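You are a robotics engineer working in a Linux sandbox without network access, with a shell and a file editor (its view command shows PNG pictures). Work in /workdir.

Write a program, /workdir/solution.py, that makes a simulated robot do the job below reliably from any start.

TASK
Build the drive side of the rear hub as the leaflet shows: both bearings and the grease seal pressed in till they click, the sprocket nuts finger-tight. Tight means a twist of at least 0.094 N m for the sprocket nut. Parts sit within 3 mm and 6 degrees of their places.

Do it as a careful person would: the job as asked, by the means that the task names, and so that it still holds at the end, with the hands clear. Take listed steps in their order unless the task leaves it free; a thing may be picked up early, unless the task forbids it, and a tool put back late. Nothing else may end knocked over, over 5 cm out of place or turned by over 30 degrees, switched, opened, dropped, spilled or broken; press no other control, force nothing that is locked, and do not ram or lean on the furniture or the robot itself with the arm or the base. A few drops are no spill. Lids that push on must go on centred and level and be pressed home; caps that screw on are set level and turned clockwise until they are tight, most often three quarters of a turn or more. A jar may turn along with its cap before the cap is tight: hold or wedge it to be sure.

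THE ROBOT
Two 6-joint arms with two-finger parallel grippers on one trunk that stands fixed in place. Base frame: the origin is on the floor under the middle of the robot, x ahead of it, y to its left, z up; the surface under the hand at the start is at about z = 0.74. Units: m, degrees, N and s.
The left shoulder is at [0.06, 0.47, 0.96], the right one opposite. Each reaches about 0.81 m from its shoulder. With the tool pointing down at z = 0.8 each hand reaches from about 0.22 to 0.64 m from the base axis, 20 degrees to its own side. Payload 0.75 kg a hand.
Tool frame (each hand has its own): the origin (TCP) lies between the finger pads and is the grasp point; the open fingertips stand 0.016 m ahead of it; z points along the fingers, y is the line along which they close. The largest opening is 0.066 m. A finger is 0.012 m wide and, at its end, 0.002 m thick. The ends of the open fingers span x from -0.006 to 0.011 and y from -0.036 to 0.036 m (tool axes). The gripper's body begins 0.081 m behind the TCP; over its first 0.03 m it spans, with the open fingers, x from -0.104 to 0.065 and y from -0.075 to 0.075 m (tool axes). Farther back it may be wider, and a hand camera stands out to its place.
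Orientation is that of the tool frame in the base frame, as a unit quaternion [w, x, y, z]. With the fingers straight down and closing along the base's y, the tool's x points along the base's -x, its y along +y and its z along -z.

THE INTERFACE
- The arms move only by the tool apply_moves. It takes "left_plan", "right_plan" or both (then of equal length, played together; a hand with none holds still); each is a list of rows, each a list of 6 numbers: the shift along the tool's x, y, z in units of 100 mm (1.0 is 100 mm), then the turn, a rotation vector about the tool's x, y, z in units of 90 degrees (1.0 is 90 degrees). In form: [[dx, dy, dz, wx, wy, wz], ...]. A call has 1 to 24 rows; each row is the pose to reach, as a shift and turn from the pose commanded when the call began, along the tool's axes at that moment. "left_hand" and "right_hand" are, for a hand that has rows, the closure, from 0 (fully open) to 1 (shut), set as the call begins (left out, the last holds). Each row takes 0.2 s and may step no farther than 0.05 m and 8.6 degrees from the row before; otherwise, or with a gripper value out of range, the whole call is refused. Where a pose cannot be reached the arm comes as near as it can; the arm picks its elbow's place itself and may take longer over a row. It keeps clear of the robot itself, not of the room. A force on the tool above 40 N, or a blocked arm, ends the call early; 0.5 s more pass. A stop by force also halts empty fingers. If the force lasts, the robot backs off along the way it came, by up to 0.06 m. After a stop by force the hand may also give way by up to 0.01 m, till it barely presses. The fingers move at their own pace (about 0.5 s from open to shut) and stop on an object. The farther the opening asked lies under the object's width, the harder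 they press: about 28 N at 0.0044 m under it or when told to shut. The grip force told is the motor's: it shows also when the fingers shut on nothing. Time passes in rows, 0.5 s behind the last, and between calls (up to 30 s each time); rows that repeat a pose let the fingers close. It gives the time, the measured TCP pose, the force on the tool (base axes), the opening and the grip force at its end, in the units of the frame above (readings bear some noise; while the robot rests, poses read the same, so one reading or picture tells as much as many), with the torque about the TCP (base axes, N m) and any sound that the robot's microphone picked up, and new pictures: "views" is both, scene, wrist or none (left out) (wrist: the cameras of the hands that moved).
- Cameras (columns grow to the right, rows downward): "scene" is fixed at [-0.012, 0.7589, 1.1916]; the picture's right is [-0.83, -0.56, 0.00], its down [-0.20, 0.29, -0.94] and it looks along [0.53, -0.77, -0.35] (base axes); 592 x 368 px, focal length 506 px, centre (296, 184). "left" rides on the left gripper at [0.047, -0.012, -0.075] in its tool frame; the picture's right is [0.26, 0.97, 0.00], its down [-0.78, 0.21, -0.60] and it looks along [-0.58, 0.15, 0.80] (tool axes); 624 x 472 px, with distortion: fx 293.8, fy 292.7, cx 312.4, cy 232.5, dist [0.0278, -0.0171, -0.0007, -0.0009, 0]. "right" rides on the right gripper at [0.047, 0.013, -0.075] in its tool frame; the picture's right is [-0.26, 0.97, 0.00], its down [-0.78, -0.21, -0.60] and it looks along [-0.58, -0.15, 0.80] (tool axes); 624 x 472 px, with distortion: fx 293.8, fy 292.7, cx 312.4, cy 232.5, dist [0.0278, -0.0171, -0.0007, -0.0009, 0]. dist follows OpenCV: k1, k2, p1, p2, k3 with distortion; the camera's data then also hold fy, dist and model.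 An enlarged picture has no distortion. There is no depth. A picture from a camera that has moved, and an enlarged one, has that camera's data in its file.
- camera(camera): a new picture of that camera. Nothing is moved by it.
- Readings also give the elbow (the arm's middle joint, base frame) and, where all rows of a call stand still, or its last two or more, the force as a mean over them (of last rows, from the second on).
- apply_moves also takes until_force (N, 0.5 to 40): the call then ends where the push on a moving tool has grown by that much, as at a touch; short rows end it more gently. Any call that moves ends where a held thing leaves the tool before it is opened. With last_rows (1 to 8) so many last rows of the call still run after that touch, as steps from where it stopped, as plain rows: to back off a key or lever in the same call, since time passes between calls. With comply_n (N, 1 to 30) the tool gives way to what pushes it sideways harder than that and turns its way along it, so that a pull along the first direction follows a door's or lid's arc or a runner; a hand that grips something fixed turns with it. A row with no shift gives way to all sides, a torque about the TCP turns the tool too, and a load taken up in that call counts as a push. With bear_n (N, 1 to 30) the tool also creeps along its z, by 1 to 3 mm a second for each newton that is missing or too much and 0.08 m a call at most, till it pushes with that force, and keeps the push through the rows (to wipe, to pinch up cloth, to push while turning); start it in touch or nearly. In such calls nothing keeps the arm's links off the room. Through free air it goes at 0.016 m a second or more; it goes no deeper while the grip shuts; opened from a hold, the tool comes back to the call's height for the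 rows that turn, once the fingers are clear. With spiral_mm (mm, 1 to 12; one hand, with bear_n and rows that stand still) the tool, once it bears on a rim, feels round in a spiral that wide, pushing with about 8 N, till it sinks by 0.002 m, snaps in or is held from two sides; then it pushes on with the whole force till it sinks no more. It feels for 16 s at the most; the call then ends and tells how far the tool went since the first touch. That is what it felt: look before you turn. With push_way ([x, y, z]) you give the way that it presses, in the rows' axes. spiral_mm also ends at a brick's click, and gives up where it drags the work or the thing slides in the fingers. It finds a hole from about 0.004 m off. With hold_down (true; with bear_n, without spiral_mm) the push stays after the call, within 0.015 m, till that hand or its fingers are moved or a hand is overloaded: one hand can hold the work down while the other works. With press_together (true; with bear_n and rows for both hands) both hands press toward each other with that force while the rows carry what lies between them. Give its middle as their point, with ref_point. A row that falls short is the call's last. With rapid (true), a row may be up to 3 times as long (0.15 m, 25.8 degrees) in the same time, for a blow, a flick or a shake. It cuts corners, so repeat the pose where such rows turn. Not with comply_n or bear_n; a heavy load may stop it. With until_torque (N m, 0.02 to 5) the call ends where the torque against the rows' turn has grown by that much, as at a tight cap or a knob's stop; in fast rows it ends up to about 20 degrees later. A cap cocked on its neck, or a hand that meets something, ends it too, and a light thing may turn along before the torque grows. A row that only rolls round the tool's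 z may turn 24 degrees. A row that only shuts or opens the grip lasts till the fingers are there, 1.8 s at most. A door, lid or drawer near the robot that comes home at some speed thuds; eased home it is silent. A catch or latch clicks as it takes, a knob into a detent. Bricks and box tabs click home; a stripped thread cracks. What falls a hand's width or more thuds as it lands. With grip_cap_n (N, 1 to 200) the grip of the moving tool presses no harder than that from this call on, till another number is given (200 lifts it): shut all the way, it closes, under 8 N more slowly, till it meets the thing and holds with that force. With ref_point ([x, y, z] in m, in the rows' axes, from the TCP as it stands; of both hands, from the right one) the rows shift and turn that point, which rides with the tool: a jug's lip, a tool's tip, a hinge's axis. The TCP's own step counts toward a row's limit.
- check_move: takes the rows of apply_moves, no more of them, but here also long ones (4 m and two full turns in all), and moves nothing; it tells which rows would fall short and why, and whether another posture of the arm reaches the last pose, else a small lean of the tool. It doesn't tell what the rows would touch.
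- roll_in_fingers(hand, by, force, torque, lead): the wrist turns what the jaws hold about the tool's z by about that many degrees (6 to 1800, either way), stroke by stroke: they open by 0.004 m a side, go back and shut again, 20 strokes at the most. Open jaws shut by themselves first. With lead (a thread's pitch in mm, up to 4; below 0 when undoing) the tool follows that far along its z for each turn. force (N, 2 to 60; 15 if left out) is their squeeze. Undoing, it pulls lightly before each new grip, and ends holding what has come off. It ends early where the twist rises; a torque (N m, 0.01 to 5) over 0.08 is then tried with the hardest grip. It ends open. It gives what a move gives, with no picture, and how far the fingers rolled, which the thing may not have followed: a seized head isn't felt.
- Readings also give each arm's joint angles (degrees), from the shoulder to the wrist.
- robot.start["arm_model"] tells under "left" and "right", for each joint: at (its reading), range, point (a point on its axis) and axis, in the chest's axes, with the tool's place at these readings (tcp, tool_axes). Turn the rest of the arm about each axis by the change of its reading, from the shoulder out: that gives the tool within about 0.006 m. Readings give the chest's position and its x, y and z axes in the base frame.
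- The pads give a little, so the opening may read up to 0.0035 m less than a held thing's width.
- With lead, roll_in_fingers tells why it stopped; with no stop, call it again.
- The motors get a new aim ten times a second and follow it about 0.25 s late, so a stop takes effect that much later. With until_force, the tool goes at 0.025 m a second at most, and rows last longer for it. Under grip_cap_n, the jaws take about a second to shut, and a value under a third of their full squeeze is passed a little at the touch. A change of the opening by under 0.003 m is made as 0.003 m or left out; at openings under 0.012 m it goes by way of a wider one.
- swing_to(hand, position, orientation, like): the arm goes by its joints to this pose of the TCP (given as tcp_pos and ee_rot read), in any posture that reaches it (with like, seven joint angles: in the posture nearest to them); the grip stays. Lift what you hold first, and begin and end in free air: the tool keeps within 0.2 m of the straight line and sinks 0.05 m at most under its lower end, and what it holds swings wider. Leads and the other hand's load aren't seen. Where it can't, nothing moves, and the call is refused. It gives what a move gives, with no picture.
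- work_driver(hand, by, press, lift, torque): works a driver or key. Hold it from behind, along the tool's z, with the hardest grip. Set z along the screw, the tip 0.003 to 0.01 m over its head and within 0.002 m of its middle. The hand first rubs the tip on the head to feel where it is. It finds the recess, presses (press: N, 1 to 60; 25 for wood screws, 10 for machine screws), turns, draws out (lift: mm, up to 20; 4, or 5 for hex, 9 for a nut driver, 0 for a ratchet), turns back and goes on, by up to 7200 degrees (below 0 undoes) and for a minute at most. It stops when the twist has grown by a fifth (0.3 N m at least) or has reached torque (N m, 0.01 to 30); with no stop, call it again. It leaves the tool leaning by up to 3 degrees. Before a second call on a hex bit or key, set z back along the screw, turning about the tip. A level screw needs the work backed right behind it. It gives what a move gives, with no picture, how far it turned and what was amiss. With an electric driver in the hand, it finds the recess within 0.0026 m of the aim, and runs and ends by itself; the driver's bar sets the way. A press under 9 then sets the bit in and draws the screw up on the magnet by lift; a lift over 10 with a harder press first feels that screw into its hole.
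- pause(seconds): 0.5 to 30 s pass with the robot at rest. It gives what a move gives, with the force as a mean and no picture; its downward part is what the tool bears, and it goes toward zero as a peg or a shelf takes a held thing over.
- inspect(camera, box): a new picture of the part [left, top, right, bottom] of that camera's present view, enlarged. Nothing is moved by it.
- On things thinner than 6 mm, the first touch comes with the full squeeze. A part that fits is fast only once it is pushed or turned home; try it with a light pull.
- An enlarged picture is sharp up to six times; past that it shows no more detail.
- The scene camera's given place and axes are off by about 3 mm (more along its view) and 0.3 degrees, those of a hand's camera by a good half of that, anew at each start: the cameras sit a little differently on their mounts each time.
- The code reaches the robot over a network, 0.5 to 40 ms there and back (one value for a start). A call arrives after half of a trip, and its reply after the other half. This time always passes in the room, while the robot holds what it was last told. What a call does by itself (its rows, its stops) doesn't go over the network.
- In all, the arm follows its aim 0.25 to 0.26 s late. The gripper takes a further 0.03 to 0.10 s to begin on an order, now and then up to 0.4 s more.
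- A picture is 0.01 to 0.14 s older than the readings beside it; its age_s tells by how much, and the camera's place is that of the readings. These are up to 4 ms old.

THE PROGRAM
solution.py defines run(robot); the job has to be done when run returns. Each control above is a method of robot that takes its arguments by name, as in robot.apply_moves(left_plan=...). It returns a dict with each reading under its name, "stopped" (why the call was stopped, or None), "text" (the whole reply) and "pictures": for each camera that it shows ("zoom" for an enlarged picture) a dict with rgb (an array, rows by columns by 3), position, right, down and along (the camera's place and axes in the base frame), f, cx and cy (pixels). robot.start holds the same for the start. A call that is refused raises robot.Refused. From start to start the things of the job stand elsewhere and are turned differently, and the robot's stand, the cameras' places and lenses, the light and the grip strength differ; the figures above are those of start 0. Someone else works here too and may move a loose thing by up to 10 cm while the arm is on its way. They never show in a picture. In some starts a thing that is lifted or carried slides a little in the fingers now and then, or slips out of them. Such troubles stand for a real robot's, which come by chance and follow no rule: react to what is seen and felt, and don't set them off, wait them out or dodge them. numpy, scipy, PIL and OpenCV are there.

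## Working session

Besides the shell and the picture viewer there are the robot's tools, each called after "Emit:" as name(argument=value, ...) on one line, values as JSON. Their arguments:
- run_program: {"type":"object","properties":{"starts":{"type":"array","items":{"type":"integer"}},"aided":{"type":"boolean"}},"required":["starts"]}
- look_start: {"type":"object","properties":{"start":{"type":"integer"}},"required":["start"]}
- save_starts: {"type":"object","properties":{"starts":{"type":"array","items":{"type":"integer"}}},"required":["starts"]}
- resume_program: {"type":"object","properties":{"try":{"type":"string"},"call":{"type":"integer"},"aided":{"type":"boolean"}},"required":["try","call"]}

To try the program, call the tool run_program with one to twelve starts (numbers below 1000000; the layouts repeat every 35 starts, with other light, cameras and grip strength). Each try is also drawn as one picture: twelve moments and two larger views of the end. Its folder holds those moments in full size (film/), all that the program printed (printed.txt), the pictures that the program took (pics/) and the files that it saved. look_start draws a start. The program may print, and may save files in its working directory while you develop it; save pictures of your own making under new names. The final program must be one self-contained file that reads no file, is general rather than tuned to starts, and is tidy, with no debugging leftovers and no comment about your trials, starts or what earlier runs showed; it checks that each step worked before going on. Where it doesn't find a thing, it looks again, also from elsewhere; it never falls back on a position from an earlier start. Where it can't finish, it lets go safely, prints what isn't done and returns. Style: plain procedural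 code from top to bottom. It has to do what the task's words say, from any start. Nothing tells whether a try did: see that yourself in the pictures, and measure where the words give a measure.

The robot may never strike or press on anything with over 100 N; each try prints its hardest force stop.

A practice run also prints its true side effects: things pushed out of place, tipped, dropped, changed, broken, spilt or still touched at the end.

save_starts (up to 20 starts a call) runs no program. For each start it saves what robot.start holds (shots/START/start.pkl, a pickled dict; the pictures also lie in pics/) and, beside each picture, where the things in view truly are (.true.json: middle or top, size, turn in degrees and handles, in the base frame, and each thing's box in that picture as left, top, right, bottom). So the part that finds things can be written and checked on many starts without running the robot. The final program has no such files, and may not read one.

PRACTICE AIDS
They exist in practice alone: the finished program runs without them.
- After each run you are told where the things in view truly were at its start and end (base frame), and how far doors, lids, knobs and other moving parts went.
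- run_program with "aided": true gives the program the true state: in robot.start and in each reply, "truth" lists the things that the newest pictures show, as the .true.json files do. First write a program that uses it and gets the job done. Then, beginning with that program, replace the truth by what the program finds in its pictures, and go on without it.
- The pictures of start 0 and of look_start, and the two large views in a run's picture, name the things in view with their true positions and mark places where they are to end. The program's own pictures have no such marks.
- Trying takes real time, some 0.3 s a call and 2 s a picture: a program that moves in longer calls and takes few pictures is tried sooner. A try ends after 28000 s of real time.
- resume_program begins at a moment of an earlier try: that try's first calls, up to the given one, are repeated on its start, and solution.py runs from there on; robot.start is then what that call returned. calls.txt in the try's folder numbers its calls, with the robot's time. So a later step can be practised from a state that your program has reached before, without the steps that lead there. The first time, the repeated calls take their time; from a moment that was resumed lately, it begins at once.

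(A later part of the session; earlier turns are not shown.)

```bash
cd /workdir; cat src/75_planning.py src/80_handling.py
```

```text
# ---------------------------------------------------------------- choosing an arm, a grip and places to regrip

TIP = np.array([2.5, 0, 16]) * MM
TOES = TIP + np.array([[-6, 0, 0], [6, 0, 0]]) * MM
SLACK = 8 * MM
REGRIP = 5.0


def pinches(width, toes, bites=(6,), middle=(0, 0), across=90, tilts=range(-60, 61, 3), cost=0.0, frame=ORIGIN):
    """Grips as (tool pose in the part's frame, width, cost). The jaws close along the bearing `across`, their
    lowest corner is at a height in `toes`, and their tips reach `bites` past the middle; the first of each is best."""
    grips = []
    for tilt, roll, toe, bite in itertools.product(tilts, (0, 180), toes, bites):
        axes = spin(2, (across - 90) * DEG) @ spin(1, (180 - tilt) * DEG) @ spin(2, roll * DEG)
        anchor = TIP - UP * bite * MM
        place = np.r_[np.array(middle) * MM, toe * MM - ((TOES - anchor) @ axes[2]).min()]
        grips.append((frame @ pose_of(place - axes @ anchor, axes), width * MM,
                      cost + 0.5 * toes.index(toe) + 0.5 * bites.index(bite)))
    return grips


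def upside_down(kind):
    return pose_of(UP * KINDS[kind].height, np.diag([-1.0, 1, -1]))


def grips_for(kind):
    level, steep = range(0, 61, 3), range(0, 91, 3)
    if kind == "tube":
        return pinches(19.5, (32, 17), (6, 3.5), tilts=steep)
    if kind in ("hub bearing", "carrier bearing"):
        return pinches(2 * KINDS[kind].radius / MM, (4.8,), (6.5,), tilts=level)
    if kind == "seal":
        return pinches(40, (2.8,), (6.5,), tilts=level) + pinches(7.6, (1.5,), (3,), (0, 16.2), tilts=level, cost=6)
    if kind == "collar":
        return pinches(24, (9.5, 3), (6, 3.5), tilts=steep)
    if kind == "O-ring":
        rolled = [pose_of(np.array([-25, 0, 1.5]) * MM, spin(1, -roll * DEG)) for roll in (20, 25, 30, 35)]
        return (pinches(4, (1,), (3,), middle=(0, 25), tilts=range(-45, 46, 3), cost=1)
                + sum((pinches(4, (-0.6,), (0,), across=0, tilts=[0], frame=frame) for frame in rolled), []))
    if kind == "sleeve":
        return (pinches(16.6, (4.2,), (6, 3), tilts=steep)
                + pinches(23, (8,), (3,), tilts=steep, cost=1, frame=upside_down(kind)))
    if kind == "nut":
        return pinches(13, (2.6,), (2.5, 5), tilts=steep) + sum((
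            pinches(15, (2.2,), (2.5, 1), across=0, tilts=steep, cost=2, frame=frame)
            for frame in (ORIGIN, upside_down(kind))), [])
    if kind == "carrier":
        return sum((pinches(53.8, (24,), (7,), across=across, tilts=level) for across in range(0, 90, 10)), [])
    if kind == "sprocket":
        return sum((pinches(44.5, (1.5,), (3.5,), 50 * heading(k * 360 / 34 * DEG)[:2], k * 360 / 34)
                    for k in range(17)), [])
    on_end = pose_of(np.array([-13.55, 0, 10.5]) * MM, spin(1, 90 * DEG))
    return sum((pinches(27.5, (11, 3), middle=(0.2, side * 8), across=0)
                + pinches(34.3, (13,), middle=(0, side * 23.4), cost=5)
                + pinches(19, (13,), middle=(0, side * 11), across=0, cost=1, frame=on_end)
                + pinches(27.5, (11,), middle=(-0.2, side * 8), across=0, cost=1, frame=upside_down(kind))
                for side in (-1, 1)), [])


def prepare_grips():
    for name in set(KINDS) - {"hub", "driver"}:
        kind = KINDS[name]
        kind.grips, kind.widths, kind.costs = map(np.array, zip(*grips_for(name)))
        count = kind.folds or 24
        turns = [pose_of(rotation=spin(2, k * 2 * math.pi / count)) for k in range(count)]
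        kind.turns = np.array(turns + [upside_down(name) @ each for each in turns if kind.flips])


def posture_cost(arm, tools, widths):
    """How awkward each tool pose is for an arm, more so if one like it has failed; infinite if it is out of reach
    or down on the table."""
    cost = np.full(tools.shape[:-2], np.inf)
    fair = tools[..., 2, 2] < -0.4
    tools, widths = tools[fair], np.broadcast_to(widths, fair.shape)[fair]
    joints = joints_for(arm.true, tools)
    toes = np.vstack([TOES, TOES]) + np.multiply.outer(widths / 2 + SLACK / 2 + 2 * MM, np.outer([1, 1, -1, -1], [0, 1, 0]))
    toes = toes @ np.swapaxes(tools[:, :3, :3], 1, 2) + tools[:, None, :3, 3]
    body = (tools[:, 2, :3] @ BODY_BALLS[:, :3].T + tools[:, 2, 3:] - BODY_BALLS[:, 3]).min(1)
    margin = joint_margin(joints)
    good = (margin > 4 * DEG) & (body > TABLE + 2 * MM) & ((toes[..., 2] - floor_under(toes, 1 * MM)).min(1) > 0.8 * MM)
    sight = tools[:, 2, :3] @ unit(TIP - arm.mount[:3, 3])
    awkward = (1.5 * (1 - tools[:, 2, 2] ** 2) + 5 * np.maximum(0, 0.68 + tools[:, 2, 2]) + 4 * tools[:, 2, 1] ** 2
               + 1.5 * (1 - sight ** 2) + 6 * np.maximum(0, 0.5 + sight)
               + np.maximum(0, 1 - margin / (14 * DEG)) + 3 * np.maximum(0, 1 - (joints[:, 2] - 16 * DEG) / (36 * DEG)) ** 2)
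    for failed in cell.failures:
        alike = (tools[:, :3, :3] * failed[:3, :3]).sum((1, 2)) > 2.85
        awkward += 1.5 * (alike & (np.linalg.norm(tools[:, :3, 3] - failed[:3, 3], axis=1) < 20 * MM))
    cost[fair] = np.where(good, awkward, np.inf)
    return cost


def site_of(thing, pose, drop=0.0, toll=0.0, place=None, climb=55 * MM):
    """A pose in which a part can rest, with the cost of each arm, turn of the part and grip there. It is come to from
    `climb` above, and may be let go up to `drop` above it. A site on the work has its `place` there."""
    kind = KINDS[thing.kind]
    cost = np.stack([posture_cost(arm, pose @ kind.turns[:, None] @ kind.grips, kind.widths) for arm in cell.arms])
    return SimpleNamespace(pose=pose, drop=drop, place=place, climb=climb, cost=cost + toll, checked=np.isinf(cost),
                           rise=np.zeros(cost.shape, np.float32))


def way_up(tool):
    """The way in which open jaws leave a part: as near to upward as their faces allow."""
    return unit(UP - tool[..., :3, 1] * tool[..., 2:3, 1])


def check_site(thing, site, side, turns, grips):
    """Find out how low the open hand can go there, and raise the costs by how tight it is."""
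    kind, arm = KINDS[thing.kind], cell.arms[side]
    held, balls = kind.turns[turns] @ kind.grips[grips], hand_cloud(kind.widths[grips] + SLACK)
    roomy = balls + np.multiply.outer(np.minimum(0.12 * (TIP[2] - balls[..., 2]), 10 * MM), [0, 0, 0, 1])
    others = obstacles(thing)

    def room(which, rise, cloud, bodies, floor=True):
        moved = site.pose @ held[which]
        moved[:, :3, 3] += (UP if site.drop else way_up(moved)) * np.reshape(rise, (-1, 1))
        joints = joints_for(arm.true, moved)
        return np.where(joint_margin(joints) > 2 * DEG, room_for(arm, joints, cloud[which], bodies, 3 * MM, floor), -1)

    rise = np.full(len(held), np.inf)
    left = np.flatnonzero(room(slice(None), 0, balls, [(kind.solids, site.pose)]) > 0.8 * MM)
    for height in np.arange(0, site.drop + 0.1 * MM, 2 * MM):
        if len(left):
            clear = room(left, height, balls, others) > 1.2 * MM
            rise[left[clear]], left = height, left[~clear]
    extra, fair = rise * 100, np.flatnonzero(np.isfinite(rise))
    for height in (9 * MM, 20 * MM, 35 * MM, 55 * MM, site.climb):
        if len(fair):
            clear = room(fair, np.maximum(height, rise[fair] + min(height, 35 * MM)), balls, others) > 1.2 * MM
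            extra[fair[~clear]], fair = np.inf, fair[clear]
    if len(fair):
        extra[fair] += 0.3 * np.maximum(0, 3 - room(fair, rise[fair], roomy, others, floor=False) / MM)
    site.cost[side, turns, grips] += extra
    site.rise[side, turns, grips], site.checked[side, turns, grips] = rise, True


def cheapest_way(thing, start, goals, relays):
    """The moves (arm's side, grip, site from, site to) that bring a part to one of its goals, and their cost."""
    kind, sites = KINDS[thing.kind], [start] + relays + goals
    least = np.array([site.cost.min(1) for site in sites]) + kind.costs / 2
    while True:
        to_go = [np.where(np.arange(len(sites)) > len(relays), 0.0, np.inf)]
        for _ in range(4 if relays else 1):
            onward = (least + to_go[-1][:, None, None]).min(0)
            to_go.append(np.minimum(to_go[-1], (least + onward).min((1, 2)) + REGRIP))
        if np.isinf(to_go[-1][0]):
            return [], np.inf
        moves, here, sure = [], 0, True
        for rest in to_go[-2::-1]:
            if here <= len(relays):
                totals = least[here] + least + rest[:, None, None]
                there, side, grip = np.unravel_index(totals.argmin(), totals.shape)
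                moves.append((side, grip, sites[here], sites[there]))
                for end, other in ((here, there), (there, here)):
                    site = sites[end]
                    hope = np.where(site.checked[side], np.inf, site.cost[side] + least[other, side] + kind.costs / 2)
                    if np.isfinite(hope[site.cost[side, :, grip].argmin(), grip]):
                        best = np.argsort(hope, axis=None)[:min(40, np.isfinite(hope).sum())]
                        check_site(thing, site, side, *np.unravel_index(best, hope.shape))
                        least[end], sure = site.cost.min(1) + kind.costs / 2, False
                here = there
        if sure:
            return moves, to_go[-1][0]


def easiest_of(thing, tools, gaps, tolls, most):
    """The arm and the number of the least awkward of some tool poses that the hand can come down to, or None."""
    costs = np.array([posture_cost(arm, tools, gaps) + tolls + 0.7 * arm.parked for arm in cell.arms])
    order = np.argsort(costs, axis=None)[:min(most, np.isfinite(costs).sum())]
    for side, k in np.array(np.unravel_index(order, costs.shape)).T:
        arm, balls = cell.arms[side], hand_cloud(np.broadcast_to(gaps, len(tools))[k])
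        path = joints_for(arm.true, np.array([shifted(tools[k], UP * rise * MM) for rise in (0.5, 12, 25, 45)]))
        if joint_margin(path).min() > 0 and room_for(arm, path, balls, obstacles(thing), 3 * MM).min() > 0.8 * MM:
            return arm, k
    return None


def rested(kind, rotation, spot):
    """The pose of a part that is turned so and touches the tray or the table with its middle over a spot."""
    pose = pose_of(np.r_[spot[:2], 0], rotation) @ pose_of(-UP * kind.height / 2)
    points = carry(pose, kind.skin)
    return shifted(pose, -UP * (points[:, 2] - floor_under(points)).min())


def free_spots(thing, count):
    """Places on the tray with room for a part, far from each other and best near to both arms."""
    kind = KINDS[thing.kind]
    (x0, y0), (x1, y1) = SLAB[0].corners.min(0) + kind.reach + 8 * MM, SLAB[0].corners.max(0) - kind.reach - 8 * MM
    spots = np.stack(np.meshgrid(np.arange(x0, x1, 10 * MM), np.arange(y0, y1, 10 * MM), [0.0]), -1).reshape(-1, 3)
    column = np.array([3, 12, 21, 50])[:, None] * MM * UP
    room = np.full(len(spots), 0.1)
    for solids, pose in obstacles(thing):
        for solid in solids:
            near = np.linalg.norm(spots - carry(pose, solid.points).mean(0), axis=1) < 0.25
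            points = carry(inverse(pose), (spots[near, None] + column).reshape(-1, 3))
            room[near] = np.minimum(room[near], distance_to(solid, points).reshape(-1, len(column)).min(1))
    room -= kind.radius
    farthest = np.max([np.linalg.norm(spots - arm.true.shoulder, axis=1) for arm in cell.arms], 0)
    worth, chosen = np.where(room > 5 * MM, 3 * np.minimum(room, 30 * MM) - farthest, -np.inf), []
    while len(chosen) < count and np.isfinite(worth.max()):
        chosen.append(spots[worth.argmax()])
        worth[np.linalg.norm(spots - chosen[-1], axis=1) < 45 * MM] = -np.inf
    return chosen


def tray_sites(thing, fall):
    """Sites on free spots of the tray for a part that is tipped over by so many degrees."""
    kind, on_side = KINDS[thing.kind], fall % 180 != 0
    yaws = range(0, 360, 30) if on_side else range(0, 360 // kind.folds, 20) if kind.folds else [0]
    return [site_of(thing, rested(kind, spin(2, yaw * DEG) @ lying(thing.kind, fall), spot), toll=1.0 * on_side)
            for spot in free_spots(thing, 5 if on_side else 10) for yaw in yaws]


def falls_of(thing):
    """The lies that a part has gone through, from upright to its present one."""
    falls, cosine = (0,) + FALLS.get(thing.kind, ()), np.clip(thing.pose[2, 2], -1, 1)
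    tilt = math.acos(abs(cosine) if KINDS[thing.kind].flips else cosine) / DEG
    return falls[:1 + np.abs(np.abs(falls) - tilt).argmin()]


def way_out(thing):
    """The shortest level shift that takes a part out from under any loose one that hangs over it."""
    points, ways = carry(thing.pose, KINDS[thing.kind].skin), spin(2, np.arange(0, 360, 20) * DEG)[:, :, 0]
    loose = obstacles(thing, *[other for other in cell.things if other.placed])[1:]

    def room(shifts, bodies):
        return clearance(points + shifts[:, None], np.zeros(len(points)), bodies, 3 * MM)

    for length in np.arange(0, 61, 4) * MM:
        above = np.min([room(ways * length + UP * rise * MM, loose) for rise in (4, 8, 12, 18)], 0)
        if above.max() > (2.5 if length else -0.5) * MM:
            return ways[above.argmax()] * length
        ways = ways[room(ways * (length + 4 * MM), obstacles(thing)) > -0.5 * MM]
        if not len(ways):
            break
    return np.zeros(3)


# ---------------------------------------------------------------- picking up and setting down

def hover_over(arm, tool, balls, heights):
    """Joint readings for the lowest clear pose above a pose of the tool."""
    joints = np.array([within_reach(arm, shifted(tool, way_up(tool) * height)) for height in heights])
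    room = room_for(arm, joints, balls, obstacles(arm.held), 8 * MM)
    return joints[room.argmax()]


def see_resting(arm, thing):
    """Measure from close by where a part lies. Tells whether it is still there."""
    kind, middle = KINDS[thing.kind], middle_of(thing.kind, thing.pose)
    view = look(arm, middle, kind.reach + 9 * MM)
    tilt = 1 if abs(thing.pose[2, 2]) > 0.99 else 3
    firm = firmness(np.array([3, 3, 2]) * MM, np.array([tilt, tilt, 5]) * DEG, pivot=middle - thing.pose[:3, 3])
    found = fit(view, kind.solids, thing.pose, firm, obstacles(thing), search=view.focal[0] * 0.04,
                reaches=(10, 6, 4, 3))
    if found.share > 0.5:
        sunk = UP * (middle - middle_of(thing.kind, found.pose))[2]
        thing.pose, arm.true.shoulder = shifted(found.pose, sunk), arm.true.shoulder + sunk
    return found.share > 0.5


def holds(arm):
    return arm.gap > max(arm.width - 9 * MM, 1.5 * MM)


def see_held(arm):
    """Measure how the part lies in the hand, in which it may have swung. Tells whether it is still there. The O-ring
    rolls between the pads instead, and as easily back, so its roll is left out."""
    if not holds(arm):
        return False
    name, kind = arm.held.kind, KINDS[arm.held.kind]
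    view = look(arm, middle_of(name, tool_of(arm) @ arm.grasp), kind.reach + (11 if name == "O-ring" else 5) * MM)
    pinch, best, squash = TIP - UP * 4 * MM, None, np.eye(4)
    axis, doubts, enough = ([0.6, 0, 0], [6, 5, 2], 0.88) if name == "O-ring" else ([0, 1, 0], [1.5, 5, 1.5], 0.72)
< truncated lines 276-286 >
...= fit(view, kind.solids, pose @ squash, firm, search=view.focal[0] * 0.035, reaches=(12, 7, 4, 3))
        best = found if best is None or found.share > best.share + 0.03 else best
        if best.share > enough:
            break
    if best.share > 0.55:
        grasp = inverse(view.tool) @ best.pose @ np.linalg.inv(squash)
        arm.grasp = swung(grasp, step_between(grasp, arm.grasp)[3] / axis[0]) if axis[0] else grasp
    return best.share > 0.55


def pick_up(arm, thing, grasp, width, aside=0.0):
    """Take a part and lift it. The hand may come down so far aside that one finger sweeps the part to its middle."""
    offset, opening = pose_of((0, aside, 0)), width + SLACK + 2 * abs(aside)
    take_turn(arm)
    goal = hover_over(arm, thing.pose @ grasp @ offset, hand_cloud(WIDEST), np.array([35, 50, 70, 90, 120]) * MM)
    if not (travel(arm, goal, **open_to(arm, WIDEST)) and see_resting(arm, thing)):
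        return False
    tool = thing.pose @ grasp @ offset
    grip(arm, opening)
    near = shifted(tool, way_up(tool) * 12 * MM)
    slide(arm, near)
    settle(arm, near, aside=1.2 * MM, along=4 * MM)
    slide(arm, shifted(tool, UP * 1 * MM), pace=5 * MM)
    settle(arm, tool, aside=1.2 * MM, along=0.8 * MM)
    if thing.kind == "O-ring":
        slide(arm, tool @ pose_of(UP * 4.5 * MM), pace=2 * MM, free=False)
    grip(arm, 0, {"O-ring": 9, "seal": 7}.get(thing.kind, 200))
    arm.width = width
    if not holds(arm) or arm.gap > width + 3 * MM:
        grip(arm, opening)
        slide(arm, shifted(tool, way_up(tool) * 40 * MM))
        return False
    arm.held, arm.grasp = thing, inverse(tool_of(arm)) @ thing.pose
    arm.grasp[1, 3], thing.taken_at, cell.mishaps, cell.clicks = inverse(grasp)[1, 3], tool, [], 0
    if way_out(thing).any():
        slide(arm, shifted(tool_of(arm), way_out(thing) + UP * 0.5 * MM), pace=4 * MM, free=False)
    slide(arm, shifted(tool_of(arm), UP * 30 * MM), pace=8 * MM)
    return see_held(arm)


def register(arm, base, point):
    """Shift the arm's frame so that a point of the hub or the carrier is where it is known to be, and note how
    that body is turned."""
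    kind = KINDS[base.kind]
    view = look(arm, carry(base.pose, UP * 0.6 * kind.height), 80 * MM)
    if arm.held:
        arm.held.pose = view.tool @ arm.grasp
    firm = firmness(3 * MM, np.array([0.3, 0.3, 1.5]) * DEG, pivot=point - base.pose[:3, 3])
    found = fit(view, kind.solids, base.pose, firm, obstacles(base), search=view.focal[0] * 0.035, reaches=(7, 4, 3))
    if found.share > 0.5:
        turned = turn_vector(found.pose[:3, :3] @ base.pose[:3, :3].T)[2]
        spot = carry(inverse(base.pose), point)
        base.pose = nudged(base.pose, np.r_[np.zeros(5), turned])
        arm.true.shoulder = arm.true.shoulder + carry(base.pose, spot) - carry(found.pose, spot)
    return found.share > 0.5


def bearing_load(arm, point, force):
    """The joint torques that press a point of the hand straight down."""
    return -force * jacobian(arm.true, arm.joints, carry(tool_of(arm), point))[2]


def set_down(arm, base, place, seat, release):
    """Lower the held part toward its place on a base, work it in past the seat's entry with a twist, and let go
    `release` above that place. Tells whether it has left the hand there."""
    thing = arm.held
    foot = carry(inverse(place), np.r_[middle_of(thing.kind, place)[:2], carry(place, KINDS[thing.kind].skin)[:, 2].min()])

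    def spot():
        return carry(base.pose @ place, foot)

    def tool_for(rise, twist=0.0):
        at = spot() + UP * rise + lead
        return pose_of(at, spin(2, twist)) @ pose_of(-spot()) @ base.pose @ place @ inverse(arm.grasp)

    def off_now():
        return carry(tool_of(arm) @ arm.grasp, foot) - spot()

    def hover(rise, aside, along):
        settle(arm, tool_for(rise), carry(arm.grasp, foot), aside, along)

    def work_down(rise, rows, force):
        rises = np.linspace(off_now()[2], rise, rows + 1)[1:]
        twists = seat.twist * np.sin(np.arange(1, rows + 1) * 60 * DEG)
        follow(arm, [within_reach(arm, tool_for(*row)) for row in zip(rises, twists)], free=False,
               load=bearing_load(arm, carry(arm.grasp, foot), force))

    def fits_in_hand():
        """Whether the part, as it now lies in the hand, can still be brought to its seat."""
        joints = joints_for(arm.true, tool_for(entry if seat.loose else entry - 0.6 * depth))[None]
        return joint_margin(joints)[0] > -1 * DEG and room_for(arm, joints, hand_cloud(arm.gap), obstacles(thing))[0] > -3 * MM

    over, entry, lead = seat.over - spot()[2], seat.entry - spot()[2], np.zeros(3)
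    depth = min(entry - release, 6 * MM)
    if not travel(arm, within_reach(arm, tool_for(over + 16 * MM))):
        return False
    hover(max(off_now()[2], over + 8 * MM), 1.5 * MM, 4 * MM)
    for attempt in range(8):
        register(arm, base, spot() + UP * entry)
        if not see_held(arm) or not fits_in_hand():
            break
        if off_now()[2] > entry + 20 * MM:
            hover(over + 6 * MM, 1 * MM, 3 * MM)
            slide(arm, tool_for(entry + 8 * MM), pace=5 * MM)
            register(arm, base, spot() + UP * entry)
        hover(entry + 2.3 * MM, 0.5 * MM, 1.3 * MM)
        slide(arm, tool_for(entry - 1.2 * MM), pace=1.5 * MM, free=False)
        landed = off_now()
        lead = 0.7 * lead - 0.4 * landed * [1, 1, 0] if attempt % 2 else lead
        for force in (1.0, 2.5):
            if off_now()[2] > entry - 0.7 * depth:
                work_down(max(min(off_now()[2], entry) - 1 * MM, entry - depth), 12, force)
        see_held(arm)
        print('   in', np.round((landed - UP * entry) / MM, 1), np.round((off_now() - UP * entry) / MM, 1), round(depth / MM, 1))  #D
        if holds(arm) and (off_now()[2] < entry - 0.6 * depth or np.hypot(*off_now()[:2]) < seat.loose):
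            lead = np.zeros(3)
            for force in (0.0, 2.0):
                if off_now()[2] > release + 3 * MM:
                    work_down(release + 1 * MM, 6 * math.ceil((off_now()[2] - release) / (14 * MM)), force)
            print('   rise', round(off_now()[2] / MM, 1), round(release / MM, 1))  #D
            let_go(arm, base.pose @ place)
            return True
        slide(arm, tool_for(entry + 6 * MM), pace=4 * MM, free=False)
    cell.mishaps.append(spot())
    slide(arm, shifted(tool_of(arm), UP * max(0.0, over + 15 * MM - off_now()[2])), pace=6 * MM, free=False)
    if not holds(arm):
        let_go(arm, base.pose @ place)
    return arm.held is None


def on_ground(arm, tool):
    """A pose of the tool, lowered until the held part or the hand touches what is under it."""
    balls = moving_balls(arm)
    points = carry(tool, balls[:, :3])
    return shifted(tool, -UP * (points[:, 2] - balls[:, 3] - ground_under(points)).min())


def put_on_tray(arm, tool):
    """Set the held part down on the tray from about this pose of the tool."""
    if travel(arm, within_reach(arm, shifted(on_ground(arm, tool), UP * 25 * MM))) and holds(arm):
        see_held(arm)
        tool = on_ground(arm, tool)
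        slide(arm, shifted(tool, UP * 8 * MM), pace=6 * MM)
        settle(arm, shifted(tool, UP * 6 * MM), aside=2 * MM, along=2 * MM)
        slide(arm, shifted(tool, -UP * 2 * MM), pace=2 * MM, free=False)
        follow(arm, [arm.joints], free=False)
    let_go(arm, tool_of(arm) @ arm.grasp, way_up(tool))


def put_away(arm):
    """Set the held part down on a free spot, tilted as it is now or as it was taken."""
    thing = arm.held
    if not holds(arm):
        cell.mishaps.append(carry(tool_of(arm), TIP))
        return let_go(arm, thing.taken_at @ arm.grasp)
    spots, yaws = free_spots(thing, 8), spin(2, np.arange(0, 360, 20) * DEG)
    for held in (tool_of(arm), thing.taken_at):
        held = shifted(held, -middle_of(thing.kind, held @ arm.grasp))
        tools = np.array([shifted(on_ground(arm, pose_of(spot, yaw) @ held), UP * 6 * MM) for spot in spots for yaw in yaws])
        cost = posture_cost(arm, tools, arm.width)
        goal = first_clear(arm, joints_for(arm.true, tools)[cost < 9], cost[cost < 9], 4 * MM)
        if goal is not None:
            return put_on_tray(arm, tool_of(arm, goal))
    return put_on_tray(arm, thing.taken_at)


def plan_fetch(thing):
    """A rough grip, as pick_up takes it, on a part that none of its proper grips reaches; or None."""
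    points, grips = carry(thing.pose, KINDS[thing.kind].skin), []
    frame = inverse(thing.pose) @ pose_of(np.r_[middle_of(thing.kind, thing.pose)[:2], points[:, 2].min()])
    for across in range(0, 360, 6):
        rough = pinches(np.ptp(points @ heading(across * DEG)) / MM, (2, 6), (3,), across=across,
                        tilts=range(0, 55, 4), frame=frame)
        grips += [(grasp, width, aside, cost + 50 * abs(aside)) for grasp, width, cost in rough
                  for aside in np.array([0, -10, 10, -20, 20]) * MM if width + SLACK + 2 * abs(aside) <= WIDEST]
    if not grips:
        return None
    grasps, widths, asides, tolls = map(np.array, zip(*grips))
    tools = thing.pose @ grasps
    tools[:, :3, 3] += tools[:, :3, 1] * asides[:, None]
    choice = easiest_of(thing, tools, widths + SLACK + 2 * np.abs(asides), tolls, 4000)
    return choice and (choice[0], thing) + grips[choice[1]][:3]


def let_go(arm, pose, way=UP):
    arm.held.pose, arm.held = pose, None
    grip(arm, arm.width + SLACK)
    slide(arm, shifted(tool_of(arm), way * 45 * MM), pace=7 * MM)
    grip(arm, WIDEST)


def plan_press(thing, spots, level, gap):
    """The best arm, tool pose and leading corner for pushing one of some spots down to a level, with the fingertips
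    `gap` apart about it, and how far that is."""
    azimuth, tilt, roll = (grid.ravel() * DEG for grid in np.meshgrid(range(0, 360, 10), range(9, 58, 3), (0, 180)))
    tools = np.tile(np.eye(4), (len(tilt), 1, 1))
    tools[:, :3, :3] = spin(2, azimuth) @ spin(1, math.pi - tilt) @ spin(2, roll)
    toes = TOES[(tools[:, 2, :3] @ TOES.T).argmin(1)]
    for spot in spots:
        tools[:, :3, 3] = np.r_[spot[:2], level] - np.einsum("nij,nj->ni", tools[:, :3, :3], toes)
        choice = easiest_of(thing, tools, gap, 4 * np.sin(tilt) ** 2, 150)
        if choice:
            return choice[0], tools[choice[1]], toes[choice[1]], spot[2] - level
    return None


def press(base, plan, gap, forces):
    """Press as planned, harder and harder until something clicks. Returns the arm that did it."""
    arm, tool, toe, proud = plan
    point, clicks = carry(tool, toe), cell.clicks
    take_turn(arm)
    travel(arm, within_reach(arm, shifted(tool, UP * (proud + 40 * MM))), **open_to(arm, WIDEST))
    register(arm, base, point)
    grip(arm, gap)
    near = shifted(tool, UP * (proud + 6 * MM))
    slide(arm, shifted(near, UP * 10 * MM), pace=8 * MM)
    settle(arm, near, toe, aside=0.8 * MM, along=3 * MM)
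    slide(arm, shifted(near, -UP * 7 * MM), pace=3 * MM, free=False)
    for force in forces:
        for _ in range(6):
            height = carry(tool_of(arm), toe)[2]
            joints = within_reach(arm, shifted(tool, UP * max(height - point[2] - 0.5 * MM, -1 * MM)))
            went = follow(arm, [joints], free=False, load=bearing_load(arm, toe, force))
            if not went or not point[2] + 1 * MM < carry(tool_of(arm), toe)[2] < height - 1 * MM:
                break
        if cell.clicks > clicks or not went:
            break
    print('   pressed', force, np.round(miss_of(arm, tool, toe) / np.r_[[MM] * 3, [DEG] * 3], 1))  #D
    follow(arm, [arm.joints], free=False)
    slide(arm, shifted(tool, UP * (proud + 45 * MM)), pace=8 * MM)
    grip(arm, WIDEST)
    return arm


def see_placed(arm, thing, base, place, seat):
    """Find a part at or over its place. Tells whether it was seen."""
    kind, goal = KINDS[thing.kind], base.pose @ place
    register(arm, base, middle_of(thing.kind, goal))
    goal, screens = base.pose @ place, obstacles(thing)
    middle = middle_of(thing.kind, goal)

    def firm_for(pose):
        return firmness(2 * MM, np.array([5, 5, 3]) * DEG, pivot=middle_of(thing.kind, pose) - pose[:3, 3])

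    view = look(arm, middle, kind.reach + 12 * MM)
    found = fit(view, kind.solids, goal, firm_for(goal), screens, view.focal[0] * 0.015, (7, 4, 3))
    if found.share < 0.75:
        highest = seat.entry + kind.height / 2 - middle[2]
        view = look(arm, middle + UP * highest / 2, kind.reach + highest / 2 + 8 * MM)
        leans = [np.zeros(3)] + [heading(k * 45 * DEG) * tilt * DEG for k in range(8) for tilt in (11, 24)]
        yaws = spin(2, np.arange(0, 60 if thing.kind == "nut" else 1, 15) * DEG)
        poses = [pose_of(middle + UP * rise, turn(lean) @ yaw) @ pose_of(-middle) @ goal
                 for rise in np.arange(0, highest + 3 * MM, 4 * MM) for lean in leans for yaw in yaws]
        found = max(found, best_fit(view, kind.solids, poses, firm_for, screens, view.focal[0] * 0.03),
                    key=lambda each: each.share)
    if found.share > 0.55:
        thing.pose = found.pose
    print('   seen', thing.kind, round(found.share, 2), found.count, np.round(step_between(goal, found.pose) / np.r_[[MM] * 3, [DEG] * 3], 1))  #D
    return found.share > 0.55


def push_home(arm, thing, base, place, seat):
    """Look at a part that was let go, and push down what stands up until it lies in its place. A press fit must
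    also have clicked since the part was taken."""
    kind = KINDS[thing.kind]
    for attempt in range(8):
        if not see_placed(arm, thing, base, place, seat) and not (
                look_down_on(arm, (base.pose @ place)[:3, 3], 0.17) and see_placed(arm, thing, base, place, seat)):
            find_again(thing)
            return False
        goal, middle = base.pose @ place, middle_of(thing.kind, thing.pose)
        spots, level = carry(thing.pose, kind.spots), goal[2, 3] + kind.spots[0, 2]
        aside, top = np.hypot(*(middle - middle_of(thing.kind, goal))[:2]), spots[:, 2].max()
        if top < level + seat.proud and aside < 2.5 * MM and (cell.clicks or not seat.press):
            return True
        if attempt == 7 or aside > 9 * MM:
            return False
        if seat.press and aside < 2.5 * MM and angle_between(thing.pose[:3, 2], UP) < (4 if attempt % 2 else 7) * DEG:
            plan = plan_press(thing, [np.r_[goal[:2, 3], top]], level, seat.press)
            gap, forces = seat.press, range(8, 29, 4)
        else:
            highest = spots[np.argsort(-spots[:, 2])[:len(spots) // 2]]
            plans = (plan_press(thing, highest, max(level, top - depth * MM), 0.0) for depth in (30, 8, 4, 2))
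            plan = next((plan for plan in plans if plan), None)
            gap, forces = 0.0, (4, 7 + 2 * attempt)
        if plan is None:
            return top < level + seat.proud + 1.5 * MM and aside < 2.5 * MM and not seat.press
        arm = press(base, plan, gap, forces)
```

```bash
cd /workdir; cat src/85_nuts.py src/90_job.py; sed -n 30,52p src/80_handling.py
```

```text
# ---------------------------------------------------------------- turning nuts
# The studs lie too far off for an upright tool, so the hand leans, and swings about the stud stroke by stroke.

FACE = 60 * DEG
NUT_OPENING = 21 * MM
PITCH = 1.25 * MM
THREAD = 7.7 * MM
TIGHT = 0.094
# Kinds of stroke: its length and the bank of the jaws at both ends, in degrees, and how much worse it is than the first.
STROKES = [(60, 0, 0, 0), (52, 0, 0, 1.5), (44, 0, 0, 2.5), (48, -14, 14, 3.5), (44, -12, -12, 4), (44, 12, 12, 4),
           (44, -19, 7, 4), (44, -7, 19, 4)]


def sway(bearing, bank):
    """A turn of the hand about a nut's axis, with the jaws banked about the nut's middle."""
    return pose_of(UP * 6 * MM, spin(2, bearing) @ turn([bank, 0, 0])) @ pose_of(-UP * 6 * MM)


def plan_strokes(nut, foot):
    """The best arm and grip for turning a nut that ends with its foot at a point, and the bearing and bank of the
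    jaws at the two ends of a stroke. Shut jaws set a nut square to them, so any stroke of over half a face will do."""
    grips, _, costs = map(np.array, zip(*pinches(13, (3.5, 5.5), (4, 8), tilts=range(0, 67, 3))))
    balls, bodies, best, plan = hand_cloud(NUT_OPENING), obstacles(nut), np.inf, None
    for (span, *banks, toll), arm in itertools.product(STROKES, cell.arms):
        if toll >= best:
            break
        ends = np.array([[(first, banks[0]), (first - span, banks[1])] for first in range(0, 360, 4)]) * DEG
        ways = np.array([[shifted(sway(*at), foot) for at in np.linspace(*pair, 9)] for pair in ends])
        tools = (ways @ grips[:, None, None]).reshape(-1, 9, 4, 4)
        cost = toll + np.repeat(costs, len(ends)) + posture_cost(arm, tools[:, ::4], 13 * MM).max(1)
        eyes = (tools[:, -1] @ arm.mount)[:, :3, 3]
        sights = foot + np.linspace(0.1, 0.9, 17)[:, None, None] * (eyes - foot)
        cost += 3 * ((np.hypot(sights[..., 0], sights[..., 1]) < 20 * MM) & (sights[..., 2] < 125 * MM)).any(0)
        for k in np.argsort(cost):
            if cost[k] >= best:
                break
            joints = joints_for(arm.true, tools[k])
            if joint_margin(joints).min() > 3 * DEG and np.abs(np.diff(joints, axis=0)).max() < 0.5 * span * DEG:
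                room = room_for(arm, joints, balls, bodies, 2.5 * MM).min()
                if room > -0.5 * MM and cost[k] + 2.5 - room / MM < best:
                    best, plan = cost[k] + 2.5 - room / MM, (arm, grips[k // len(ends)], *ends[k % len(ends)].T)
    return plan


def see_nut(arm, nut, foot):
    """Measure how a nut stands on its stud. Tells whether it is there."""
    view = look(arm, foot + UP * 8 * MM, 20 * MM)
    poses = [pose_of(foot + UP * rise * MM, spin(2, yaw * DEG)) for rise in (0, 3, 6, 9) for yaw in range(0, 60, 15)]
    firm = firmness(np.array([1.5, 1.5, 3]) * MM, np.array([1, 1, 10]) * DEG)
    found = best_fit(view, KINDS["nut"].solids, poses, lambda _: firm, obstacles(nut), view.focal[0] * 0.025)
    if found.share > 0.6:
        nut.pose = found.pose
    print('   nut', round(found.share, 2), np.round((found.pose[:3, 3] - foot) / MM, 1), round(bearing_of(found.pose[:3, 0]) / DEG % 60))  #D
    return found.share > 0.6


def screw_down(nut, base, stud):
    """Turn a nut down its stud until the shut jaws slip round it. Tells whether it ended low and tight."""
    plan = plan_strokes(nut, carry(base.pose, stud))
    if plan is None:
        return False
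    arm, grasp, (first, last), banks = plan
    anchor, at = inverse(grasp)[:3, 3], first
    print('== screw', arm.hand, round(first / DEG % 360), round((first - last) / DEG), 'tilt', round(angle_between(grasp[:3, 2], -UP) / DEG), 'cam', round(grasp[2, 0], 1), np.round(banks / DEG))  #D

    def tool_for(bearing, rise=0.0):
        """The carrier has some play; aiming a little toward the stud's proper place keeps it in the middle."""
        proper = base.pose[:3, 3] + 50 * MM * heading(round(bearing_of(nut.pose[:3, 3]) / (90 * DEG)) * 90 * DEG)
        pull = np.clip(proper - nut.pose[:3, 3], -0.8 * MM, 0.8 * MM) * [1, 1, 0]
        bank = np.interp(bearing, (last, first), banks[::-1])
        return shifted(sway(bearing, bank), nut.pose[:3, 3] + pull + UP * rise) @ grasp

    def seen():
        return see_nut(arm, nut, carry(base.pose, stud))

    def height():
        return nut.pose[2, 3] - carry(base.pose, stud)[2]

    def flats():
        return bearing_of(nut.pose[:3, 0])

    def twist():
        return arm.wrench[5] + np.cross((tool_of(arm) - nut.pose)[:3, 3], arm.wrench[:3])[2]

    def swing(end, gap, push=0.0):
        nonlocal at
        bearings, at = np.linspace(at, end, 1 + math.ceil(abs(end - at) / (7.6 * DEG))), end
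        follow(arm, [within_reach(arm, tool_for(bearing)) for bearing in bearings], gap > 0,
               bearing_load(arm, anchor, push), **open_to(arm, gap))

    def stroke(start, end):
        swing(start, NUT_OPENING)
        settle(arm, tool_for(start), anchor, 1.6 * MM, 1.4 * MM, tries=3)
        swing(end, 0.0, 1.5 * (height() > 6 * MM))
        nut.pose = shifted(nut.pose, -UP * np.clip(height(), 0, PITCH * FACE / (2 * math.pi)))

    def holds_fast():
        before, end = flats(), max(last, min(first - 12 * DEG, last + (flats() - 25 * DEG - last) % FACE))
        start = min(first, end + 25 * DEG)
        stroke(start, end)
        wound = twist()
        grip(arm, NUT_OPENING)
        print('   twist', round(wound - twist(), 2), round((start - end) / DEG))  #D
        return seen() and abs(wrapped(flats() - before, FACE)) < 0.3 * (start - end) and wound - twist() > TIGHT

    take_turn(arm)
    travel(arm, within_reach(arm, tool_for(first, 30 * MM)), **open_to(arm, WIDEST))
    register(arm, base, carry(base.pose, stud))
    if not seen():
        return False
    grip(arm, NUT_OPENING)
    slide(arm, tool_for(first), pace=5 * MM)
    tight = False
    for _ in range(14):
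        start = min(first, last + 5 * DEG + (flats() - last - 5 * DEG) % FACE)
        for _ in range(math.ceil(np.clip(height() / PITCH + 0.2, 0.3, 0.99) * 2 * math.pi / FACE)):
            stroke(start, last)
            start = first
        grip(arm, NUT_OPENING)
        if not seen():
            break
        tight = height() < 1 * MM and holds_fast()
        if tight:
            break
    slide(arm, tool_for(at, 45 * MM), pace=7 * MM)
    grip(arm, WIDEST)
    return tight


# ---------------------------------------------------------------- the job, as the leaflet shows it

def seat_of(kind, base, height, over, entry, drop, twist=7.0, proud=2.5, press=None, loose=0.0):
    """Heights are in mm over the tray: of the part's foot at its place, of what it passes over on its way there, and
    of the entry at which it starts to fit closely. It is let go up to `drop` above its place, and a soft part
    already at the entry if it is centred within `loose`."""
    return SimpleNamespace(kind=kind, base=base, height=height * MM, over=over * MM, entry=entry * MM, drop=drop * MM,
                           twist=twist * DEG, proud=proud * MM, press=press, loose=loose * MM)


CARRIER_HEIGHT = 68.8
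SEATS = ([seat_of("tube", "hub", 26.5, 129, 129, 36, proud=6),
          seat_of("hub bearing", "hub", 74, 129, 129, 14, proud=3, press=27 * MM)]
         + [seat_of("rubber", "hub", 61, 84, 84, 16, twist=2)] * 4
         + [seat_of("O-ring", "hub", 80, 129, 88, 8, twist=0, proud=1.5, loose=1.2),
            seat_of("sleeve", "hub", 86, 129, 129, 4),
            seat_of("carrier", "hub", CARRIER_HEIGHT, 129, 81, 2, twist=2),
            seat_of("carrier bearing", "carrier", 88.5, 129, 107.5, 21, proud=3, press=24 * MM),
            seat_of("seal", "carrier", 100.5, 129, 107.5, 9, proud=3, press=32 * MM, loose=0.5),
            seat_of("collar", "hub", 100.5, 129, 129, 8),
            seat_of("sprocket", "carrier", 90.4, 129, 108.8, 20, twist=1.5)]
         + [seat_of("nut", "carrier", 96.4 + THREAD / MM, 108.8, 108.8, 2)] * 4)


def base_of(seat):
    return next(thing for thing in cell.things if thing.kind == seat.base and thing.placed)


def places_for(seat):
    """The free places for a part, in the frame of its base."""
    base = base_of(seat)
    height = seat.height - (CARRIER_HEIGHT * MM if seat.base == "carrier" else 0.0)
    radius = {"rubber": 44 * MM, "nut": 50 * MM}.get(seat.kind, 0.0)
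    count = 4 if radius else 2 if seat.kind == "sprocket" else 1
    places = [pose_of(radius * heading(k * 90 * DEG) + UP * height, spin(2, k * 90 * DEG)) for k in range(count)]
    if seat.kind == "nut":
        places = [place @ pose_of(rotation=spin(2, yaw * DEG)) for place in places for yaw in range(0, 60, 15)]
    taken = [thing.pose[:2, 3] for thing in cell.things if thing.placed and thing.kind == seat.kind]
    return [place for place in places if all(np.hypot(*((base.pose @ place)[:2, 3] - at)) > 15 * MM for at in taken)]


def goals_for(thing, seat):
    """The sites at which a part may be let go. A rubber may go in outer side up, which brings its pocket in reach."""
    base, goals = base_of(seat), []
    for place in places_for(seat):
        for roll, rise in ((0, 0), (8, 15), (15, 19), (22, 23), (29, 28), (35, 31)) if seat.kind == "rubber" else ((0, 0),):
            edge = np.array([14 * MM, 0, 0])
            pose = base.pose @ place @ pose_of(edge + UP * rise * MM, spin(1, -roll * DEG)) @ pose_of(-edge)
            climb = seat.over + 20 * MM - pose[2, 3]
            goals.append(site_of(thing, pose, 6 * MM if roll else seat.drop, roll / 8, place, climb))
    return goals


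def way_for(thing, seat, by_tray):
    """The moves that bring a part to its seat, if need be by way of the tray, and their cost. A rubber that has
    fallen over is first set on its edge, from where it drops back."""
    goals, falls = goals_for(thing, seat), falls_of(thing) if by_tray else ()
    if thing.kind == "rubber" and len(falls) > 1:
        goals, falls = tray_sites(thing, falls[-2] - 38), falls[-1:]
    relays = [site for fall in falls for site in tray_sites(thing, fall)]
    return cheapest_way(thing, site_of(thing, thing.pose), goals, relays)


def loose_parts(seat):
    return [thing for thing in cell.things if thing.kind == seat.kind and not thing.placed]


def next_move(seat):
    """The loose part to take for a seat and the move to make with it, which is None if no grip will do."""
    for by_tray, limit in ((False, REGRIP + 4), (True, np.inf)):
        ways = [(*way_for(thing, seat, by_tray), thing) for thing in loose_parts(seat)]
        moves, cost, thing = min(ways, key=lambda way: way[1])
        if cost < limit:
            return thing, moves[0]
    return thing, None


def move_part(thing, seat, move):
    """Make a move with a part. Returns its place if it was let go at its seat."""
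    kind, base = KINDS[thing.kind], base_of(seat)
    side, number, here, there = move
    arm, before, after = cell.arms[side], here.cost[side, :, number].argmin(), there.cost[side, :, number].argmin()
    goal, grasp = there.pose @ kind.turns[after], kind.grips[number]
    print('==', thing.kind, arm.hand, np.round(thing.pose[:3, 3] / MM), 't', round(angle_between(thing.pose[:3, 2], UP) / DEG), '->', np.round(goal[:3, 3] / MM), 't', round(angle_between(there.pose[:3, 2], UP) / DEG), 'cost', round(here.cost[side, before, number], 1), round(there.cost[side, after, number], 1), 'tilt', round(angle_between((thing.pose @ kind.turns[before] @ grasp)[:3, 2], -UP) / DEG), round(angle_between((goal @ grasp)[:3, 2], -UP) / DEG), 'w', kind.widths[number] / MM, 'rise', round(there.rise[side, after, number] / MM))  #D
    thing.pose = thing.pose @ kind.turns[before]
    pick = thing.pose @ grasp
    if not pick_up(arm, thing, grasp, kind.widths[number]):
        print('   PICK FAILED', round(arm.gap / MM, 1), bool(arm.held))  #D
        cell.failures.append(pick)
    elif there.place is None:
        put_on_tray(arm, goal @ grasp)
    elif set_down(arm, base, inverse(base.pose) @ goal, seat, there.rise[side, after, number] - 1.5 * MM):
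        return there.place
    else:
        print('   SET DOWN FAILED', round(arm.gap / MM, 1))  #D
        cell.failures.append(goal @ grasp)
    return None


def free_part(thing, seat):
    """Deal with a part that no proper grip reaches. Returns its place if it lies at its seat; if not, it is taken
    anyhow."""
    for place in places_for(seat):
        off = middle_of(thing.kind, thing.pose) - middle_of(thing.kind, base_of(seat).pose @ place)
        if np.hypot(*off[:2]) < 6 * MM and look_down_on(arm_for(thing.pose[:3, 3]), thing.pose[:3, 3], 0.17):
            return place
    plan = plan_fetch(thing)
    print('== fetch', thing.kind, np.round(thing.pose[:3, 3] / MM), plan and (plan[0].hand, plan[3:]))  #D
    if plan:
        cell.failures.append(thing.pose @ plan[2] @ pose_of((0, plan[4], 0)))
        pick_up(*plan)
    return None


def fit_part(seat):
    """Bring a part to its seat and make it fast there. Tells whether that was seen to have worked."""
    base = base_of(seat)
    for _ in range(12):
        if not loose_parts(seat):
            search_again([seat.kind], [np.zeros(3)])
        if not loose_parts(seat):
            break
        thing, move = next_move(seat)
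        place = move_part(thing, seat, move) if move else free_part(thing, seat)
        arm = next((arm for arm in cell.arms if not arm.parked), cell.arms[0])
        if arm.held:
            put_away(arm)
        if place is None:
            find_again(thing)
        elif push_home(arm, thing, base, place, seat):
            thing.placed, thing.pose = True, thing.pose if seat.kind == "carrier" else base.pose @ place
            return seat.kind != "nut" or any(screw_down(thing, base, place[:3, 3] - UP * THREAD) for _ in range(3))
        else:  #D
            print('   NOT HOME')  #D
    return False


def take_stock():
    """Find the hub with both arms, learn their errors from it, and find the parts. Tells whether the hub showed."""
    for arm in cell.arms:
        park(arm)
    for arm in cell.arms:
        if not (find_hub(arm) and calibrate(arm) or find_hub(arm) and calibrate(arm)):
            return False
    search(CIRCLES, [np.array([-0.03, y, 0]) for y in (-0.23, 0.23)], 1)
    search(KINDS, PATCHES, 1)
    search_again(KINDS, [np.zeros(3)])
    return True


def run(robot):
    set_up(robot)
    prepare_grips()
    left = list(SEATS)
    try:
        if take_stock():
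            while left and fit_part(left[0]):
                left.pop(0)
    except (robot.Refused, ValueError, IndexError, cv2.error) as trouble:
        print("Stopped by:", trouble)
        import traceback; traceback.print_exc(file=__import__('sys').stdout)  #D
    for arm in cell.arms:
        if arm.held:
            put_away(arm)
        if not arm.parked:
            park(arm)
    print("Not done: " + ", ".join(seat.kind for seat in left) if left else "The drive side of the hub is built.")
def see_held(arm):
    """Measure how the part lies in the hand, in which it may have swung. Tells whether it is still there. The O-ring
    rolls between the pads instead, and as easily back, so its roll is left out."""
    if not holds(arm):
        return False
    name, kind = arm.held.kind, KINDS[arm.held.kind]
    view = look(arm, middle_of(name, tool_of(arm) @ arm.grasp), kind.reach + (11 if name == "O-ring" else 5) * MM)
    pinch, best, squash = TIP - UP * 4 * MM, None, np.eye(4)
    axis, doubts, enough = ([0.6, 0, 0], [6, 5, 2], 0.88) if name == "O-ring" else ([0, 1, 0], [1.5, 5, 1.5], 0.72)
    if name == "seal":
        squash[:3, :3] -= (arm.width - arm.gap) / (2 * kind.radius) * np.outer(arm.grasp[1, :3], arm.grasp[1, :3])

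    def swung(grasp, angle):
        return pose_of(pinch, turn(angle * np.array(axis))) @ pose_of(-pinch) @ grasp

    for swing in np.array([0, 10, -10, 22, -22, 36, -36]) * DEG:
        pose = view.tool @ swung(arm.grasp, swing)
        firm = firmness(np.array([2, 0.5, 2]) * MM, np.array(doubts) * DEG, view.tool[:3, :3],
                        carry(view.tool, pinch) - pose[:3, 3])
        found = fit(view, kind.solids, pose @ squash, firm, search=view.focal[0] * 0.035, reaches=(12, 7, 4, 3))
        best = found if best is None or found.share > best.share + 0.03 else best
        if best.share > enough:
            break
```

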